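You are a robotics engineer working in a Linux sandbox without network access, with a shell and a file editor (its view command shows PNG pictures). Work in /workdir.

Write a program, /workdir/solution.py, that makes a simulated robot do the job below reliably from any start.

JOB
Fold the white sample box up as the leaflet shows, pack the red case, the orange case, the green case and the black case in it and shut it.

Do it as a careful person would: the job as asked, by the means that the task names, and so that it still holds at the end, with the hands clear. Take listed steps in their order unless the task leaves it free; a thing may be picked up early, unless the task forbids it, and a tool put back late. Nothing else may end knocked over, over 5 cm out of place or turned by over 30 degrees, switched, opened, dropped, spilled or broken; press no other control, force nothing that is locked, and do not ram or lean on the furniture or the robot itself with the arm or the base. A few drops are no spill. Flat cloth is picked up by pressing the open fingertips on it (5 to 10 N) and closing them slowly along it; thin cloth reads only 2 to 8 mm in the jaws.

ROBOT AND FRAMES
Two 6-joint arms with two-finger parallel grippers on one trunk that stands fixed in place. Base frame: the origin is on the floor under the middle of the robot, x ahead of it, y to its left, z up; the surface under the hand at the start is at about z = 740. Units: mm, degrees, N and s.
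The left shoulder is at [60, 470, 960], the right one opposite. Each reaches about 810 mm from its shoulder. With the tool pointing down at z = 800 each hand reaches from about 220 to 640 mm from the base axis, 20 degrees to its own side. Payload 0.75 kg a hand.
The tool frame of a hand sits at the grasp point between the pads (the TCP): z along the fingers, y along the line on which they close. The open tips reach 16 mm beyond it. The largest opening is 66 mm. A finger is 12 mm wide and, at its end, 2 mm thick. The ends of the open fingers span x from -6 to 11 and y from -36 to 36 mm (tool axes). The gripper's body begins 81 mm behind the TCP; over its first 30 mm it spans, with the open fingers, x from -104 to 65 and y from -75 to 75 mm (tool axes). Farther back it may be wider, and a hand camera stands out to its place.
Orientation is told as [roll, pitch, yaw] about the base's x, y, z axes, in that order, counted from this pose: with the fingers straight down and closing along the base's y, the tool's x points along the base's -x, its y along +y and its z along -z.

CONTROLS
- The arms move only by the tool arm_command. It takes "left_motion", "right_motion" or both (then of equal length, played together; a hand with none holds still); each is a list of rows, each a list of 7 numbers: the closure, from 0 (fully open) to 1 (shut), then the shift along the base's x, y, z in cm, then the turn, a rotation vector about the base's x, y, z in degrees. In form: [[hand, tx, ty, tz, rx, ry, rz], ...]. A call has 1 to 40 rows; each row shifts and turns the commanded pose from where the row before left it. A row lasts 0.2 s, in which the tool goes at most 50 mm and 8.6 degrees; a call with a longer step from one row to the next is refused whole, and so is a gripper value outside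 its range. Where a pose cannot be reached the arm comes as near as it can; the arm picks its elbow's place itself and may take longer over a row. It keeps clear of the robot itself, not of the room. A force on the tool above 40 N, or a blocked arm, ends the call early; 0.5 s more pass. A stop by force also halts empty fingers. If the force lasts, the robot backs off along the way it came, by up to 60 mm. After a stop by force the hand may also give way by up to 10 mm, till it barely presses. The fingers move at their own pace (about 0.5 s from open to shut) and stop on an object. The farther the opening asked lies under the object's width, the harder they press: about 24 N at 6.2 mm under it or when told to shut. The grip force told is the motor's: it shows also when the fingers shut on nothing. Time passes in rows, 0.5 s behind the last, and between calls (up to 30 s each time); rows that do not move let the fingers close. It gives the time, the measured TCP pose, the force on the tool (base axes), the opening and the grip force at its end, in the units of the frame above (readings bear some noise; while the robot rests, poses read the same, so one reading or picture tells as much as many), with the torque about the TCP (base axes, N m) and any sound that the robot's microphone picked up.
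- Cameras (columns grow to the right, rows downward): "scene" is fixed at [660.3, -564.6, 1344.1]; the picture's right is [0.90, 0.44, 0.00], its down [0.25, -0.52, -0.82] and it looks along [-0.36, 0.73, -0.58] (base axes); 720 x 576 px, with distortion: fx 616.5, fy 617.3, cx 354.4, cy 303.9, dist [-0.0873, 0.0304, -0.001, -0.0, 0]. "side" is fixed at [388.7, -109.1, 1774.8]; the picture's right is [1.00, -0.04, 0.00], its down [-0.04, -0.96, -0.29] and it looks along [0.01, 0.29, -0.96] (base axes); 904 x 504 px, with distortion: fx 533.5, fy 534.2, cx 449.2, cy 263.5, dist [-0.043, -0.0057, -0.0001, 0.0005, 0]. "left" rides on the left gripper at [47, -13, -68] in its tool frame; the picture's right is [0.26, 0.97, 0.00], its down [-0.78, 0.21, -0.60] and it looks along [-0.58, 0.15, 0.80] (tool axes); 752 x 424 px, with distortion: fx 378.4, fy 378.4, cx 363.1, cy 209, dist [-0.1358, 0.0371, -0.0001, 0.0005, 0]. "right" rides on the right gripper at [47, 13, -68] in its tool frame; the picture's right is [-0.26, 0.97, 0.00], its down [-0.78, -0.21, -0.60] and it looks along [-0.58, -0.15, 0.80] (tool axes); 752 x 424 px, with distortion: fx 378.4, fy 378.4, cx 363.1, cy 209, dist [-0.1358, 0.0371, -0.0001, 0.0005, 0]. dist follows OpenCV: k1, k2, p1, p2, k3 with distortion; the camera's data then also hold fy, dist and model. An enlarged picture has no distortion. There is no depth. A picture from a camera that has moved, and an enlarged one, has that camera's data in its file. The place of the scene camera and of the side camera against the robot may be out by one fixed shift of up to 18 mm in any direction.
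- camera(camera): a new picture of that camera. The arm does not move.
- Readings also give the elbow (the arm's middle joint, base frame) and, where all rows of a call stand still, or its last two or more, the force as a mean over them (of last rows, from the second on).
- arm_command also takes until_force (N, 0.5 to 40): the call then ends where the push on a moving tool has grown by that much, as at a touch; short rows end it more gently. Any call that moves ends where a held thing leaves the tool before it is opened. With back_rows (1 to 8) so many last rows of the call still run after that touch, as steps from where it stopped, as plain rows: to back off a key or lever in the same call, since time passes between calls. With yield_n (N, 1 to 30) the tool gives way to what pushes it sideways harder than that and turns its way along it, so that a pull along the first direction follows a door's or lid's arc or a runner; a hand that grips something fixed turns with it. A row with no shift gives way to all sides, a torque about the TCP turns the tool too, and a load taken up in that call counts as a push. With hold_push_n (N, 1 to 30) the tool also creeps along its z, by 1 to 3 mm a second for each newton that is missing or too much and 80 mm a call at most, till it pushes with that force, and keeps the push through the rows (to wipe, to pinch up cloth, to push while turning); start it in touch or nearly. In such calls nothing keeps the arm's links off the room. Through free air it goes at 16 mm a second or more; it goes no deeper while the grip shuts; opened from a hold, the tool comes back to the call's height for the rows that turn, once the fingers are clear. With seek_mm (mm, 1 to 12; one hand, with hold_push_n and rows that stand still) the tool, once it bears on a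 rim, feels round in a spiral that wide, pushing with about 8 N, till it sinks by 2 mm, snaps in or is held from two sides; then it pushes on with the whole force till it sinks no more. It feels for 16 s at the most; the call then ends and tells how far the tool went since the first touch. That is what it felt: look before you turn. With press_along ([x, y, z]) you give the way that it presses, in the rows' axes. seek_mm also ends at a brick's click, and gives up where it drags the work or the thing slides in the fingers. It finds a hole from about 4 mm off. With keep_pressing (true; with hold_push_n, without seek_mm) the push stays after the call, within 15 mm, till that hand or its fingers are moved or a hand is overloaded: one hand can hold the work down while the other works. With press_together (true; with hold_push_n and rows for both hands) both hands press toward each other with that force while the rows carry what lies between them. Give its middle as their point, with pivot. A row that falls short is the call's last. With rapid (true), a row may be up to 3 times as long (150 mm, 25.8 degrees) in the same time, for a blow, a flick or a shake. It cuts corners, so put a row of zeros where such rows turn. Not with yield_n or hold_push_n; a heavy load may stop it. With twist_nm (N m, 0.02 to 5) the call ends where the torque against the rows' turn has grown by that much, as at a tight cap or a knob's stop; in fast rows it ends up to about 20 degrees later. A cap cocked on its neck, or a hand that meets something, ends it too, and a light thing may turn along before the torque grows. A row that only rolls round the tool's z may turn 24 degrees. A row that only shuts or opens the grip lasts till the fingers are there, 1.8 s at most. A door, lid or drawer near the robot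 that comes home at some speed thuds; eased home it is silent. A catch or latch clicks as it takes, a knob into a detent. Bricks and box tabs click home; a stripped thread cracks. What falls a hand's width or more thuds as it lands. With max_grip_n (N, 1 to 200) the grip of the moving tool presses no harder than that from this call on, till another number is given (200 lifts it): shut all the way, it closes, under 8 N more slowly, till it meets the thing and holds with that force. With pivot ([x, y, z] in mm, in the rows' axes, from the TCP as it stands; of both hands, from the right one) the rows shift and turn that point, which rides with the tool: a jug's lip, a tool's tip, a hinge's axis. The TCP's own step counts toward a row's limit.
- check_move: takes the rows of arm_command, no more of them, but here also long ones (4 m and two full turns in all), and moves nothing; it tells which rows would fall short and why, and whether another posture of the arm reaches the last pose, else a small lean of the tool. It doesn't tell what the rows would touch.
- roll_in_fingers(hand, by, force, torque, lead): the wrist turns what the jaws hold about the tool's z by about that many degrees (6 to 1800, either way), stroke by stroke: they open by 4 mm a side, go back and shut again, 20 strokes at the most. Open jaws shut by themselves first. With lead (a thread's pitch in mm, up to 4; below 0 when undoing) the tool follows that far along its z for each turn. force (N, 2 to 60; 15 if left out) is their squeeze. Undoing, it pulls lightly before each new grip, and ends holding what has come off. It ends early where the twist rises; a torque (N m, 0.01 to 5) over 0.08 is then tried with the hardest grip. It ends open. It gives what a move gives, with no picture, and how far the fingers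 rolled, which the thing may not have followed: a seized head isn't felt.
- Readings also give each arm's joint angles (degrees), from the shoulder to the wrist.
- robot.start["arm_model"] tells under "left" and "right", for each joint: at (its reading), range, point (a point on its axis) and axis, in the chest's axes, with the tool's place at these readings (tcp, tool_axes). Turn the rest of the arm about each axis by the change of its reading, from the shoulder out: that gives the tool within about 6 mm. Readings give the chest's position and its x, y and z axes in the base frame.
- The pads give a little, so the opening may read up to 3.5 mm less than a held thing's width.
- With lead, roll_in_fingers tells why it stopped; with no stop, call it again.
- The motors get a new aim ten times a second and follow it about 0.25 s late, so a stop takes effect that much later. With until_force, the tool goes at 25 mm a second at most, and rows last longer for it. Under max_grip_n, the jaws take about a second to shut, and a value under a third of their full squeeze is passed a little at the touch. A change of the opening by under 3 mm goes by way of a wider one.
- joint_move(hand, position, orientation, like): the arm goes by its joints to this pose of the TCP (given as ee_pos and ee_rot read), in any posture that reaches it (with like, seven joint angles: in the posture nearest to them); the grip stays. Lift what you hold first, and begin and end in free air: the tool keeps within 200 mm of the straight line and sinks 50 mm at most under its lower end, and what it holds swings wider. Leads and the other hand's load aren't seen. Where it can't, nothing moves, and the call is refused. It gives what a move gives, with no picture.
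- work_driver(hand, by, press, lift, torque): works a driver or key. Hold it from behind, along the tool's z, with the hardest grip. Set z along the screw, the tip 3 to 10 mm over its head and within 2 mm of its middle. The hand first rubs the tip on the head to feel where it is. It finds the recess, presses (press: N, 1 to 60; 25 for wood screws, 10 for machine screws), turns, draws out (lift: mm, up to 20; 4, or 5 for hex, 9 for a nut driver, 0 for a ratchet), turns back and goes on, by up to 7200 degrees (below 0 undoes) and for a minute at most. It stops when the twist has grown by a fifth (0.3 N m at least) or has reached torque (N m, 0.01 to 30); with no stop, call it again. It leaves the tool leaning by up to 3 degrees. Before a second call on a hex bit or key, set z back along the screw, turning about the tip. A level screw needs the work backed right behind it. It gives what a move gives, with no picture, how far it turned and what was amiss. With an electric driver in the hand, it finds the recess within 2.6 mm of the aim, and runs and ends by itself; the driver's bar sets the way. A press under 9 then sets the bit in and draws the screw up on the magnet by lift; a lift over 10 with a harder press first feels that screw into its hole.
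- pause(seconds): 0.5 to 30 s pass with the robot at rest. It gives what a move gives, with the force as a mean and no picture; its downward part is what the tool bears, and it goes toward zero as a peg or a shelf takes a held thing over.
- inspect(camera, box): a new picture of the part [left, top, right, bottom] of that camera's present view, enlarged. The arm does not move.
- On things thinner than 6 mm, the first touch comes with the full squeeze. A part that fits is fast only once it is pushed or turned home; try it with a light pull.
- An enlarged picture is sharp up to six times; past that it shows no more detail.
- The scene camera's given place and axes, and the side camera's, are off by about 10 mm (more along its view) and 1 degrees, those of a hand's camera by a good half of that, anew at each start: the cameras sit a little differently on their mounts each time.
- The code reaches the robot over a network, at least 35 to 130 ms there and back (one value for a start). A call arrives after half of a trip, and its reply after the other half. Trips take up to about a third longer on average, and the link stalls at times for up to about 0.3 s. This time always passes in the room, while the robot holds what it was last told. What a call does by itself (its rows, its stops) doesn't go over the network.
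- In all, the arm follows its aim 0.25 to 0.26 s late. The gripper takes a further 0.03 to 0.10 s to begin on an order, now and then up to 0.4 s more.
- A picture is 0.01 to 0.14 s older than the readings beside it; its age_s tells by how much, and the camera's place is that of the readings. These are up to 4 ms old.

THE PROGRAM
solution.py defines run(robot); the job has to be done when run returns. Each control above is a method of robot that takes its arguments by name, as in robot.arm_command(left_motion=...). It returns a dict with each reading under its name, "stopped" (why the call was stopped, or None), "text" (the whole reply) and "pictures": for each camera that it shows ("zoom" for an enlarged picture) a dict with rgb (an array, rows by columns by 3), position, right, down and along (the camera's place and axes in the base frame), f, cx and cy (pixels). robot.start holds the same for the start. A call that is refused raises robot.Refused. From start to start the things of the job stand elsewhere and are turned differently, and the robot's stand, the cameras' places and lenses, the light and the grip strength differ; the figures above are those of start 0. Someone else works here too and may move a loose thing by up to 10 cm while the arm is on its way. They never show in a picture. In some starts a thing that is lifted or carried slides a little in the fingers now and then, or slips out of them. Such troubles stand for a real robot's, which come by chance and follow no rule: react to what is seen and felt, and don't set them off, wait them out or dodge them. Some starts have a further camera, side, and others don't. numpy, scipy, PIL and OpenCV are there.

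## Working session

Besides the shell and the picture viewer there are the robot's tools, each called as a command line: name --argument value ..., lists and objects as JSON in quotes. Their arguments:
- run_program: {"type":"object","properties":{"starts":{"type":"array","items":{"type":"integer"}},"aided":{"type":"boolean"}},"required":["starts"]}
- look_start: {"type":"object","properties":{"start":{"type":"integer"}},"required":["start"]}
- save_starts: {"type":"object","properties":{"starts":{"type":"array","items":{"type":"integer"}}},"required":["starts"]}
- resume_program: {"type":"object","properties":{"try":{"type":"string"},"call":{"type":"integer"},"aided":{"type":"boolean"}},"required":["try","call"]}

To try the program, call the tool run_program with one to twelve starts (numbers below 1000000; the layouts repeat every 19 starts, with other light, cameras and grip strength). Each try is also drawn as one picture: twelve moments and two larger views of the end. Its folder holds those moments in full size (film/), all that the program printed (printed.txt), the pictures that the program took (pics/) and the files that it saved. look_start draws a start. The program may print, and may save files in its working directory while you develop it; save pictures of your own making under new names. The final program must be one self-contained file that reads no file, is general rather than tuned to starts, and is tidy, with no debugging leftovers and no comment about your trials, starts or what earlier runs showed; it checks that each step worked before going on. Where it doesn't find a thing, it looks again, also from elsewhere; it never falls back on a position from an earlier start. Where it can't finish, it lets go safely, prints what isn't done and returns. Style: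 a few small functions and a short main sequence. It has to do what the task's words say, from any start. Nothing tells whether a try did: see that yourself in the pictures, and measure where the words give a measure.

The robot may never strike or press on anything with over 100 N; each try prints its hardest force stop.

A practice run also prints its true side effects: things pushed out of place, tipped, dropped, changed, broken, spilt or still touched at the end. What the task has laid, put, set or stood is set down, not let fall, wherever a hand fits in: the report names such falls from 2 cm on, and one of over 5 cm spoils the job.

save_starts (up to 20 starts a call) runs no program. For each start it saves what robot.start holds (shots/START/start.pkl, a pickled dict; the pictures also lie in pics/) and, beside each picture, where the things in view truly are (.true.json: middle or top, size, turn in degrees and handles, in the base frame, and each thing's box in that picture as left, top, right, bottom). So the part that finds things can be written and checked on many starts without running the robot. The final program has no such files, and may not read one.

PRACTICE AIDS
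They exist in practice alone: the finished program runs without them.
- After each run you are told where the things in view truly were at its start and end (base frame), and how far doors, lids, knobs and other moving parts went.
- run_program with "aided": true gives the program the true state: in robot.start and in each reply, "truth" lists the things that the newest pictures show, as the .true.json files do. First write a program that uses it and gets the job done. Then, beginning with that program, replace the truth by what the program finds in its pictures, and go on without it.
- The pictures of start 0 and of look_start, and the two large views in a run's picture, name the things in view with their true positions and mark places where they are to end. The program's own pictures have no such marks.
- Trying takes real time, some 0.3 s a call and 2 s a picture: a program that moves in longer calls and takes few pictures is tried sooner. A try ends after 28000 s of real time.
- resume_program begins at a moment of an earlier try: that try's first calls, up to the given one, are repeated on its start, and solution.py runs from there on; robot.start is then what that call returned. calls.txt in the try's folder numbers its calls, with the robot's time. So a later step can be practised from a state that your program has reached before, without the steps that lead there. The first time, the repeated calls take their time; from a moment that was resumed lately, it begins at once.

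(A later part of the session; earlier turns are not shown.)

```bash
cd /workdir && python3 lg.py 063_start2 'fold inner' | sed -E 's/tip \[[^]]*\] err //g; s/; snap p[0-9]+//g' | cut -c1-900
```

```text
165/339 fold inner 0 1; !! stopped in row 9 (left hand): the held thing left the tool; the commanded pose is now the measured one; le.84 in=15 P=374,211,67
179/369 fold inner 12 1; le.83 in=26 P=369,212,67
192/398 fold inner 22 1; le.83
205/423 fold inner 28 1; le.85 in=45 P=353,220,68
217/449 bring [27.6 -16.2 0. 0. 0. -0.9]; le.79 P=372,183,67
225/460 fold inner 49 1; le.85 in=70 P=364,185,67
233/481 fold inner 68 1; sweep [13.3 -44.5 4.5] 22.4 0.0 d -44; le.85 in=89 P=364,187,65
242/513 fold front 0 1; !! stopped in row 14 (left hand): the held thing left the tool; the commanded pose is now the measured one; le.64 in~84 s+~81 s+=72 s-=72 F=21 P=354,200,67; CHEAT ['side+']; le.79
258/543 fold front 23 1; le.79 F=28 P=345,206,68
271/579 bring [34.6 -2.4 0. 0. 0. 3.3]; le.75 in~83 F~28 s+=82 fe+=61 F=20 P=384,205,71
279/590 fold front 27 1; !! stopped in row 10 (left hand): the held thing left the tool; the commanded pose is now the measured one; le.77 in~83 s+=78 s-=76 F=26 P=366,218,72
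292/625 fold front 30 1; le.49 in~84 rim~6 F~37 fe+~59 fe-~64 s+~80 s-~75 s+=70 s-=69 fe+=70 fe-=69 F=48 in=77 P=358,224,73; sc.61 fe+~60 fe-~63 s+~78; le.55 fe+~59 fe-~64 s+~78
306/661 bring [22.2 -20.1 0. 0. 0. -1.4]; sc.76 fe+~60 s+=81 fe+=78 F=44 P=380,205,70; le.88 fe+~60; CHEAT ['front ear+']; le.79
317/675 fold front 48 1; sc.64 fe-~64 s+~80 s+=73 s-=72 fe-=76 F=56 in=72 P=377,210,71; le.76 fe-~66 s+~80
331/710 p5 [-8.7 4.2 -7.4] f [12. -10. 0.] w 35.7 0.1 fe+=90 fe-=94 F=69 in=96 P=375,211,71; p7 [-8.6 2.8 -3.2] f [10. -9. 6.] w 40.1 0.9 s+=78 s-=77 fe+=116 fe-=121 F=87; p9 [-9.3 0.6 8.1] f [-3. 1. 20.] w 33.4 6.6 s-=80 fe+=120 fe-=125 P=380,209,71; p11 [-13.3 -10.1 18.4] f [-13. 10. 22.] w 28.0 14.0 s+=83 s-=84 fe+=124 fe-=130 F=93 P=390,201,70; p14 [-13.9 -22.2 30.8] f [-11. 4. 25.] w 9.6 0.1 t1 fe+=86 fe-=101 F=73 rim=4 in=107 P=390,202,69; p15 [-13.4 -22.8 29.4] f [-10. 4. 23.] w 0.0 23.9 t7 fe-=95 P=391,202,69; FAIL force r2; sc.73 fe-~66 s-=80 fe+=83 fe-=81 F=56 in=90 P=384,206,69; le.76 fe-~66
352/729 p5 [-1.2 3.1 -10.1] f [14. -9. -2.] w 37.8 0.1 fe+=87 fe-=103 F=77 in=104 P=381,207,69; p7 [-1. 1.9 -4.7] f [-4. 4. 5.] w 39.0 0.5 s-=86 fe-=99 F=82 in=110 P=380,207,69; p9 [-2.2 -0.9 0.5] f [4. -1. 7.] w 28.0 0.1 fe-=89 F=87 in=121 P=382,206,69; p11 [-4.2 -4.5 2.9] f [-10. 8. 7.] w 25.4 0.7 s+=86 fe+=90 F=90 in=131 P=388,201,70; p14 [-4.4 -8.5 11.2] f [-16. 10. 14.] w 16.5 20.5 rim=18 P=396,198,70; p15 [-4.1 -9.7 11.2] f [-11. 5. 15.] w 14.0 32.6 rim=27; p16 [-3.8 -11.1 15.2] f [5. -6. 28.] w 11.5 29.4 rim=38 in=128; r [2.2 0.4 -9.8] f [-1. 0. -8.] w 28.2 8.8; snap r t4 rim=21 in=122 bk=-9 P=402,196,70; sc.11 in~90 rim~90 fe-~66 fe+~78 s+~69 bk~-0 t4; le.84 in~85 rim~22 fe-~66 fe+~95 s+=83 s-=80 fe+=83 fe-=81 F=56 rim=15 in=90 P=408,196,70
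376/755 p5 [1.9 4.5 -15.] f [12. -8. -4.] w 42.3 0.5 s-=83 fe+=88 fe-=88 F=81 rim=18 in=97 P=404,197,70; p7 [0.1 1.5 -5.7] f [-0. 1. 7.] w 39.5 19.9 rim=3 in=112 P=406,194,71; p9 [-2.2 -6.2 3.] f [-3. 3. 7.] w 39.2 31.1 F=84 in=115 P=413,189,71; p11 [-3.3 -7.9 9.9] f [-12. 10. 15.] w 38.8 30.4 t4 in=119 P=415,187,71; p14 [0.6 -4.8 -0.4] f [-6. 4. 5.] w 15.8 16.2 s+=89 s-=89 F=91 rim=33 in=131 P=415,191,71; p15 [0.8 -5.1 -0.4] f [-6. 5. 5.] w 11.9 27.2 rim=43 in=127 P=414,192,70; p16 [0.6 -6.1 4.3] f [3. -1. 19.] w 9.8 21.2 rim=51 in=124; r [2.4 1.3 -13.9] f [-0. 1. -9.] w 26.2 4.7; snap r t3 F=88 rim=29 in=120 P=425,193,71; sc.14 in~90 rim~90 fe+~95 fe-~69 s+~94 bk~-0 t3; le.89 fe-~66 fe+~95 s+=83 s-=81 fe+=83 fe-=81 F=56 rim=21 in=89 P=431,192,70
395/771 bring [-49.5 11.9 0. 0. 0. 0.9]; le.84 fe-~67 fe+~96 P=390,204,72
408/790 p5 [0.2 2.8 -10.6] f [6. -5. -0.] w 42.6 0.1 s-=85 fe+=88 fe-=88 F=79 rim=24 in=95 P=385,204,72; p7 [-0.4 -0.2 -2.] f [5. -4. 9.] w 41.0 32.0 fe+=85 fe-=85 F=65 rim=20 P=378,206,72; p9 [-2.7 -6.2 6.4] f [-12. 11. 11.] w 41.3 31.8 P=384,201,72; p11 [-3.9 -7.9 13.1] f [-14. 8. 19.] w 41.3 32.4 t1 s+=86 P=387,199,72; p14 [-4.4 -10.6 18.3] f [-16. 10. 20.] w 41.3 31.7 t4 in=99 P=394,196,72; p15 [-4.3 -11.7 17.9] f [-11. 6. 19.] w 41.3 32.4 t4 P=395,196,72; p16 [-4.3 -13.6 21.7] f [7. -6. 35.] w 41.3 32.2 t7 s+=89 s-=89 fe+=88 fe-=88 in=103 bk=-3 P=396,196,72; r [1.5 0.6 -10.5] f [-2. 0. -7.] w 57.0 0.1; snap r s+=83 s-=80 fe+=83 fe-=81 F=56 in=90 P=386,199,72; le.86 in~77 rim~35 fe+~94 fe-~68
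426/803 ERR File "solution.py", line 1220, in fold_tray lock_front(world, arm) ~~~~~~~~~~^^^^^^^^^^^^ File "solution.py", line 1211, in lock_front raise Failed('the front wall does not lock') <run_path>.Failed: the front wall does not lock
```

```bash
cd /workdir; ls; wc -l src/*.py; cat build.sh
```

```text
an.py
build.sh
c2.sh
cal13.pkl
cl.sh
dm.sh
exp.py
geo.py
last.sh
lg.py
lib.py
mock.py
mont.py
pics
rect.py
runs
shots
solution.py
src
src_bak1
src_bak2
start0
t1.py
t2.py
t3.py
t4.py
t5.py
top.py
v
   79 src/a_geo.py
  245 src/b_arm.py
  115 src/c_box.py
  366 src/d_see.py
   76 src/dev.py
   26 src/dev0.py
  189 src/e_fold.py
  228 src/f_steps.py
  150 src/g_pack.py
  102 src/h_lid.py
   26 src/kin0.py
  111 src/model0.py
 1713 total
cat src/[a-k]_*.py src/dev.py ${1:-exp.py} > solution.py; python3 -c "import ast;ast.parse(open('solution.py').read())"
```

```bash
cd /workdir; cat src/a_geo.py src/b_arm.py src/c_box.py
```

```text
import functools
import itertools
import re

import cv2
import numpy as np
from scipy.optimize import linear_sum_assignment

X, Y, Z = np.eye(3)
DOWN = np.diag([-1., 1., -1.])


# ---------------------------------------------------------------- geometry
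def turn(vector):
    """Rotation matrix of a rotation vector in degrees."""
    return cv2.Rodrigues(np.radians(np.asarray(vector, float)))[0]


def turn_of(rotation):
    """Rotation vector in degrees of a rotation matrix."""
    return np.degrees(cv2.Rodrigues(np.ascontiguousarray(rotation))[0].ravel())


def frame(rotation=np.eye(3), origin=(0, 0, 0)):
    out = np.eye(4)
    out[:3, :3], out[:3, 3] = rotation, origin
    return out


def apply(pose, points):
    return np.asarray(points, float) @ pose[:3, :3].T + pose[:3, 3]


def about(point, vector):
    """Rigid turn by a rotation vector about a point."""
    rotation = turn(vector)
    return frame(rotation, point - rotation @ point)


def shifted(pose, shift):
    return frame(pose[:3, :3], pose[:3, 3] + shift)


def gap(a, b):
    """Shift and turn that lead from pose a to pose b."""
    return np.r_[b[:3, 3] - a[:3, 3], turn_of(b[:3, :3] @ a[:3, :3].T)]


def advance(pose, step):
    return frame(turn(step[3:]) @ pose[:3, :3], pose[:3, 3] + step[:3])


def unit(v):
    return v / (np.linalg.norm(v, axis=-1, keepdims=True) + 1e-12)


def wrap(angle):
    return (angle + 180) % 360 - 180


def sin(angle):
    return np.sin(np.radians(angle))


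def cos(angle):
    return np.cos(np.radians(angle))


def heading(v):
    return np.degrees(np.arctan2(v[1], v[0]))


def hand_pose(point, along, across):
    """Hand at a point, its fingers pointing along one direction and closing along another."""
    z = unit(np.asarray(along, float))
    y = unit(across - z * (z @ across))
    return frame(np.array([np.cross(y, z), y, z]).T, point)


# ---------------------------------------------------------------- arms
UPPER, FORE, HAND, KINK = 305.94, 300., 200., 11.31
OPEN = 66.
TABLE = 740.
CLEAR = TABLE + 95                          # fingertips this high pass over every fold of the open box
TIP = frame(origin=(2.7, 0, 16.5))          # middle of the fingertips' edges in the tool frame
LOW = np.array([-170, -95, 22, -168, 8, -168])
HIGH = np.array([170, 66, 170, 168, 121, 168])
SOFTNESS = np.array([.5, .17, .19, 1.5, .7, 1.5])      # degrees per N m
ARM_SIGMA = np.r_[.7, 1, 1, 2.5, 2.5, 2.5, .1, .2, 3, 3, 3, 7, 7, 12, .6, .6, .6]


def links(shoulder, q):
    """Joint points, joint axes and tool pose of an arm at joint angles q."""
    waist = turn(Z * q[0])
    fore = waist @ turn(Y * (q[1] + q[2]))
    rolled = fore @ turn(Z * q[3])
    tool = rolled @ turn(Y * q[4]) @ turn(Z * q[5])
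    elbow = shoulder + UPPER * waist @ [sin(q[1] + KINK), 0, cos(q[1] + KINK)]
    wrist = elbow + FORE * fore[:, 2]
    points = np.array([shoulder, shoulder, elbow, wrist, wrist, wrist])
    axes = np.array([Z, waist[:, 1], waist[:, 1], fore[:, 2], rolled[:, 1], tool[:, 2]])
    return points, axes, frame(tool, wrist + HAND * tool[:, 2])


def solve_joints(shoulder, tool):
    """Joint angles for a tool pose; beyond its reach the arm comes out straight."""
    w = tool[:3, 3] - HAND * tool[:3, 2] - shoulder
    d = np.clip(np.linalg.norm(w), 50, UPPER + FORE - .01)
    slope = heading([w[2], np.hypot(w[0], w[1])])
    upper = slope - np.degrees(np.arccos((UPPER ** 2 + d * d - FORE ** 2) / (2 * UPPER * d)))
    fore = slope + np.degrees(np.arccos((FORE ** 2 + d * d - UPPER ** 2) / (2 * FORE * d)))
    m = (turn(Z * heading(w)) @ turn(Y * fore)).T @ tool[:3, :3]
    return np.array([heading(w), upper - KINK, fore - upper + KINK, heading(m[:, 2]),
                     np.degrees(np.arccos(np.clip(m[2, 2], -1, 1))), heading([-m[2, 0], m[2, 1]])])


def weight_torques(q):
    """Rough torque of the arm's own weight about each joint."""
    points, axes, tool = links(np.zeros(3), q)
    masses = np.array([points[2], points[3], apply(tool, [-15, 0, -110])])
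    carried = np.array([[0, 0, 0], [.9, .5, .8], [0, .5, .8], [0, 0, .8], [0, 0, .8], [0, 0, .8]])
    lever = carried @ masses - carried.sum(1)[:, None] * points
    return np.einsum('ij,ij->i', axes, np.cross(lever, -Z)) / 100


def giving(shoulder, q, force):
    """How far each joint gives way when the fingertips push with this force."""
    points, axes, tool = links(shoulder, q)
    return SOFTNESS * (np.cross(axes, apply(tool, TIP[:3, 3]) - points) @ force) / 1000


class Failed(Exception):
    """A step of the job did not work."""


class Arm:
    """One arm: its calibrated fingertip pose, and moves that allow for sag and friction."""

    def __init__(self, robot, side, errors):
        self.robot, self.side, self.errors = robot, side, errors
        self.sign = 1 if side == 'left' else -1
        self.shoulder = np.array([60., 470. * self.sign, 960.])
        self.servo = np.array([[0, 0, .25, 0], [0, .2, .4, .1], [0, .15, .3, .08],
                               [0, .9, .35, 0], [0, .25, .35, 0], [0, .8, .35, 0]])
        self.servo_cov = np.array([np.diag([.3, g, .15, h]) ** 2 for g, h in
                                   [(0, 0), (.07, .03), (.1, .04), (.4, .1), (.3, .1), (.8, .1)]])
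        self.read(robot.start)
        self.mount = np.linalg.inv(self.reading) @ camera_pose(robot.start['pictures'][side])
        self.way, self.grip = np.zeros(6), OPEN
        self.resync()

    def read(self, reply):
        roll, pitch, yaw = reply[self.side + '_ee_rot']
        rotation = turn(Z * yaw) @ turn(Y * pitch) @ turn(X * roll) @ DOWN
        self.reading = frame(rotation, reply[self.side + '_ee_pos'])
        self.q = solve_joints(self.shoulder, self.reading)
        self.width = reply[self.side + '_gripper_width']
        self.squeeze = reply[self.side + '_gripper_force']
        self.force = np.array(reply[self.side + '_contact_force'])

    def resync(self):
        """Take the arm's aim to be the one that would hold it where it is."""
        self.way, self.goal, self.push = np.zeros(6), self.q, np.zeros(3)
        self.aim = links(self.shoulder, self.q - self.lag(self.q, self.way))[2]

    def true_tool(self, q, errors=None):
        e = self.errors if errors is None else errors
        bent = q + e[:6] + np.r_[0, e[6:8], 0, 0, 0] * weight_torques(q)
        return shifted(links(self.shoulder, bent)[2], e[8:11])

    def true_mount(self, errors=None):
        e = self.errors if errors is None else errors
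        return self.mount @ frame(turn(e[14:17]), e[11:14])

    @property
    def tip(self):
        return self.true_tool(self.q) @ TIP

    def joints_for(self, tip):
        e = self.errors
        q = solve_joints(self.shoulder, shifted(tip @ np.linalg.inv(TIP), -e[8:11])) - e[:6]
        return q - np.r_[0, e[6:8], 0, 0, 0] * weight_torques(q)

    def slack(self, tip):
        """How far in degrees the joints stay from their limits at this fingertip pose."""
        q = self.joints_for(tip)
        return min((q - LOW).min(), (HIGH - q).min())

    def viewing(self, pose, point, distance):
        """The pose, shifted so that the hand's camera sees a point from this far, just beyond the fingertips."""
        camera = pose @ np.linalg.inv(TIP) @ self.true_mount()
        pose = shifted(pose, point - camera[:3, 3] - distance * unit(camera[:3, 2] - .25 * camera[:3, 1]))
        return shifted(pose, Z * max(CLEAR - pose[2, 3], 0))

    def lag_terms(self, q, way):
        load = weight_torques(q)
        return np.c_[np.ones(6), load, -way, -way * abs(load)]

    def lag(self, q, way):
        """How far each joint stays off its aim after moving the given way."""
        return (self.lag_terms(q, way) * self.servo).sum(1)

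    def learn(self, moved):
        seen = wrap(self.q - solve_joints(self.shoulder, self.aim)) - self.lag(self.q, self.way)
        for j, h in enumerate(self.lag_terms(self.q, self.way)):
            if moved[j] and abs(seen[j]) < 2.5:
                cov = self.servo_cov[j] + np.diag([.08, 0, .03, 0]) ** 2
                gain = cov @ h / (h @ cov @ h + .15 ** 2)
                self.servo[j] += gain * seen[j]
                self.servo_cov[j] = cov - np.outer(gain, h @ cov)

    def rows_for(self, path, grips, pushes):
        """Command rows that carry the joints along a path, and the point of the path that each row aims at."""
        rows, aims, last = [], [], self.goal.copy()
        for k, (q, grip, push) in enumerate(zip(path, grips, pushes)):
            moving = abs(q - last) > .12
            self.way = np.where(moving, np.sign(q - last), self.way)
            last, give = np.where(moving, q, last), giving(self.shoulder, q, push)
            self.way[1:3] = np.where(abs(give) > .15, np.sign(give), self.way)[1:3]
            rows += self.rows_to(q - self.lag(q, self.way) + give, grip)
            aims += [k] * (len(rows) - len(aims))
        self.goal, self.push = path[-1], pushes[-1]
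        return rows, aims

    def rows_to(self, joints, grip):
        aim = links(self.shoulder, joints)[2]
        step, self.aim = gap(self.aim, aim), aim
        self.grip = grip
        count = int(max(np.linalg.norm(step[:3]) / 49, np.linalg.norm(step[3:]) / 8.4)) + 1
        row = np.r_[np.clip(1 - grip / OPEN, 0, 1), step[:3] / 10 / count, step[3:] / count]
        return [row.tolist()] * count

    def send(self, rows, **options):
        """Play the rows; gives the row at which something left the fingers, if it did."""
        for first in range(0, len(rows), 40):
            self.reply = self.robot.arm_command(**{self.side + '_motion': rows[first:first + 40]}, **options)
            self.read(self.reply)
            stop = self.reply['stopped']
            if stop:
                self.resync()
                if 'left the tool' not in stop:
                    raise Failed(f'the {self.side} arm was {stop}')
                row = re.search(r'row (\d+)', stop)
                return first + int(row[1]) - 1 if row else min(first + 40, len(rows)) - 1

    def follow(self, tips, grip=None, speed=100., push=(0, 0, 0), free=True, **options):
        """Lead the fingertips through poses along straight lines, at about this many mm a second."""
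        widths = np.broadcast_to(self.grip if grip is None else grip, len(tips))
        path, grips, pushes, force = [], [], [], self.push
        pose, width = self.true_tool(self.goal) @ TIP, self.grip if np.ndim(grip) else widths[0]
        for tip, end_width, end_force in zip(tips, widths, np.broadcast_to(push, (len(tips), 3))):
            step = gap(pose, tip)
            count = int(np.ceil(max(np.linalg.norm(step[:3]), 4 * np.linalg.norm(step[3:]), .1,
                                    np.linalg.norm(end_force - force), abs(end_width - width)) / (speed * .2)))
            for share in np.arange(1, count + 1) / count:
                path.append(self.joints_for(advance(pose, step * share)))
                grips.append(width + (end_width - width) * share)
                pushes.append(force + (end_force - force) * share)
            pose, width, force = tip, end_width, end_force
        self.run(path, grips, pushes, free and not np.any(pushes), **options)

    def run(self, path, grips, pushes, free, **options):
        if (np.array(path) < LOW - 4).any() or (np.array(path) > HIGH + 4).any():
            raise Failed(f'the {self.side} arm cannot reach that far')
        before = self.q
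        rows, aims = self.rows_for(path, grips, pushes)
        row = self.send(rows, **options)
        if row is not None:
            rest = max(aims[row], 1) if len(path) > 1 else 0
            self.run(path[rest:], grips[rest:], pushes[rest:], False, **options)
        elif free:
            recent = path[-1] - ([before] + path)[max(len(path) - 4, 0)]
            self.learn((recent * self.way > .4) & ((self.q - before) * self.way > .3))

    def swing(self, tip, grip=None, clear=CLEAR):
        """Go to a pose through free air: up over the box, across with all joints turning evenly, and down."""
        def above(pose):
            return self.joints_for(shifted(pose, Z * max(clear - pose[2, 3], 0) * far))

        here = self.true_tool(self.goal) @ TIP
        far = np.linalg.norm(gap(here, tip) * [1, 1, 0, 1, 1, 1]) > 22
        stops, path, grips = [self.goal, above(here), above(tip), self.joints_for(tip)], [], []
        for leg, (start, end) in enumerate(zip(stops, stops[1:])):
            travel = gap(links(self.shoulder, start)[2], links(self.shoulder, end)[2])
            count = np.ceil(max(np.linalg.norm(travel[:3]) / 36, abs(end - start).max() / 10,
                                np.linalg.norm(travel[3:]) / 7.2, .1 * (leg == 1)) - .01)
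            for share in np.arange(1, count + 1) / count:
                q = start + (end - start) * share
                pose = self.true_tool(q) @ TIP
                path.append(above(pose) if leg == 1 and pose[2, 3] < clear - 3 else q)
                grips.append(self.grip if grip is None or leg == 0 else grip)
        self.run(path, grips, np.zeros((len(path), 3)), True)

    def settle(self, tip, within=1.2, tries=4):
        """Correct what friction left over until the fingertips are at the pose."""
        goal = self.joints_for(tip)
        for _ in range(tries):
            left = gap(self.tip, tip)
            if np.linalg.norm(left[:3]) < within and np.linalg.norm(left[3:]) < 1.5:
                break
            short, aim = goal - self.q, solve_joints(self.shoulder, self.aim)
            moving = abs(short) > [.06, .07, .07, .2, .15, .4]
            way = np.where(moving, np.sign(short), self.way)
            reverse = self.lag(goal, self.way) - self.lag(goal, way)
            self.way, before = way, self.q
            self.send(self.rows_to(aim + short * moving + .8 * reverse, self.grip))
            self.learn((self.q - before) * way > .3)
        self.goal = goal if abs(goal - self.q).max() < .5 else self.q

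    def go(self, tip, grip=None, speed=120., within=1.2):
        self.follow([tip], grip, speed)
        self.settle(tip, within)

    def retreat(self):
        """Open the fingers where they are and rise."""
        self.follow([self.tip], min(self.width + 16, OPEN), free=False)
        self.follow([shifted(self.tip, Z * max(CLEAR - self.tip[2, 3], 5))], free=False)

    def park(self):
        pose = hand_pose((320, 420 * self.sign, 950), -Z, Y)
        if np.linalg.norm(gap(self.tip, pose)) > 30:
            self.swing(pose, OPEN)


# ---------------------------------------------------------------- the box: panels of the flat blank, in mm
# The box frame sits in the middle of the bottom: x across, y toward the lid, z up.
HALF = 1.5                                  # half the card's thickness


def mirror(points):
    return [(-x, y) for x, y in points][::-1]


def both(points):
    return points + mirror(points)


SIDE = [(86.5, -66), (129.3, -66), (129.3, 66), (86.5, 66)]
FRONT_EAR = [(90, -65.7), (90, -120.9), (117.3, -120.9), (127.1, -101.5), (127.1, -65.7)]
BACK_EAR = [(127.1, 65.7), (127.1, 97), (117.3, 116.6), (90, 116.6), (90, 65.7)]
WING = [(81.8, 119.3), (88.5, 120.6), (95.5, 125.3), (102, 132), (110, 144.5), (116.4, 157.2), (116.4, 220.3),
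        (81.8, 233.8)]
PANELS = {  # name: parent, point on the crease, axis of the crease, outline
    'bottom': (None, (0, 0), (0, 0), both([(86.5, -69), (86.5, 69)])),
    'side+': ('bottom', (86.5, 0), (0, -1), SIDE),
    'side-': ('bottom', (-86.5, 0), (0, 1), mirror(SIDE)),
    'front ear+': ('side+', (108, -65.7), (-1, 0), FRONT_EAR),
    'front ear-': ('side-', (-108, -65.7), (-1, 0), mirror(FRONT_EAR)),
    'back ear+': ('side+', (108, 65.7), (1, 0), BACK_EAR),
    'back ear-': ('side-', (-108, 65.7), (1, 0), mirror(BACK_EAR)),
    'front': ('bottom', (0, -69), (-1, 0), both([(87.7, -112.5), (87.7, -69)])),
    'rim': ('front', (0, -112.1), (-1, 0), both([(83, -118.8), (83.3, -112.1)])),
    'inner': ('rim', (0, -118.8), (-1, 0), both([(80.4, -159.2), (83, -118.8)])),
    'back': ('bottom', (0, 69), (1, 0), both([(86, 69), (86, 112.3)])),
    'lid': ('back', (0, 112.1), (1, 0), both([(82, 112.1), (82, 240)])),
    'wing+': ('lid', (81.8, 186), (0, -1), WING),
    'wing-': ('lid', (-81.8, 186), (0, 1), mirror(WING)),
    'flap': ('lid', (0, 239.8), (1, 0), both([(77, 239.8), (64.7, 275.3)])),
}
NAMES = list(PANELS)
CUT_EDGES = {
    'side+': SIDE, 'front ear+': FRONT_EAR, 'back ear+': BACK_EAR, 'wing+': WING,
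    'front': [(87.7, -112.5), (87.7, -74)],
    'inner': [(0, -159.2), (30, -159.2), (32, -162.3), (63, -162.3), (65, -159.2), (80.4, -159.2), (83, -119)],
    'back': [(86, 69), (86, 112.3)],
    'flap': [(77, 240.5), (64.7, 275.3), (0, 275.3)],
    'bottom': [(29, -64.7), (29, -59.4), (66, -59.4), (66, -64.7), (29, -64.7)],
}


def points_along(line, spacing):
    """Evenly spaced points on a polyline, each with the line's direction."""
    out = []
    for a, b in zip(np.array(line[:-1], float), np.array(line[1:], float)):
        count = int(round((np.linalg.norm(b - a) - 1.5) / spacing))
        out += [np.r_[a + (b - a) * (k + .5) / count, unit(b - a)] for k in range(count)]
    return out


def ancestry(name):
    return [] if name == 'bottom' else ancestry(PANELS[name][0]) + [name]


EDGES = np.array([np.r_[NAMES.index(panel), point] for name, line in CUT_EDGES.items()
                  for panel, cut in ((name, line), (name.replace('+', '-'), mirror(line)))
                  for point in points_along(cut, 3.)])
CARRIED_BY = np.array([[crease in ancestry(name) for crease in NAMES[1:]] for name in NAMES])


def crease(name):
    """Point on a panel's crease and the crease's axis, in the flat blank."""
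    return np.r_[PANELS[name][1], 0.], np.r_[PANELS[name][2], 0.]


def panel_frames(pose, angles):
    frames = [pose]
    for name, angle in zip(NAMES[1:], angles):
        point, axis = crease(name)
        frames.append(frames[NAMES.index(PANELS[name][0])] @ about(point, axis * angle))
    return np.array(frames)


def hidden(frames, eye, points, owners):
    """Which points some other panel hides from the eye."""
    out = np.zeros(len(points), bool)
    for k, name in enumerate(NAMES):
        back = np.linalg.inv(frames[k])
        e, p, outline = apply(back, eye), apply(back, points), np.array(PANELS[name][3])
        face = np.sign(e[2]) * HALF
        share = (e[2] - face) / (e[2] - p[:, 2] + 1e-9)
        offset = (e[:2] + share[:, None] * (p[:, :2] - e[:2]))[:, None] - outline
        side = unit(np.roll(outline, -1, 0) - outline)
        inside = (offset[..., 1] * side[:, 0] - offset[..., 0] * side[:, 1]).min(1) > -1
        out |= inside & (share > 0) & ((p[:, 2] - face) * np.sign(e[2]) < -.7) & (owners != k)
    return out


def box_edges(frames, camera):
    """Visible points on the cut edges: panel, place, direction along the edge, direction off the card."""
    k, eye = EDGES[:, 0].astype(int), camera[:3, 3]
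    face = HALF * np.sign(np.einsum('ij,ij->i', eye - frames[:, :3, 3], frames[:, :3, 2]))[k]
    points = np.einsum('nij,nj->ni', frames[k, :3, :3], np.c_[EDGES[:, 1:3], face]) + frames[k, :3, 3]
    along = np.einsum('nij,nj->ni', frames[k, :3, :2], EDGES[:, 3:5])
    outward = np.cross(along, frames[k, :3, 2])
    seen = ~hidden(frames, eye, points, k) & ((points - eye) @ camera[:3, 2] > 20)
    return k[seen], points[seen], along[seen], outward[seen]


def finger_edges(width):
    """Points on the fingers' outlines in the tool frame: place, direction along, direction into the finger."""
    near, far = np.array([7.7, .6, 16.5]), np.array([-2.3, 0, 16.5])
    lines = [([far, near - .6 * Y], 1., -Z + .3 * Y), ([near, near + [7.6, 18.8, -40]], 2., -X - Y),
             ([far, far + [-14.8, 4, -40]], 2., X + Y)]
    out = np.array([np.r_[p, inward] for line, spacing, inward in lines for p in points_along(line, spacing)])
    out[:, 1] += width / 2
    out = np.r_[out, out * np.tile([1, -1, 1], 3)]
    return out[:, :3], out[:, 3:6], out[:, 6:]
```

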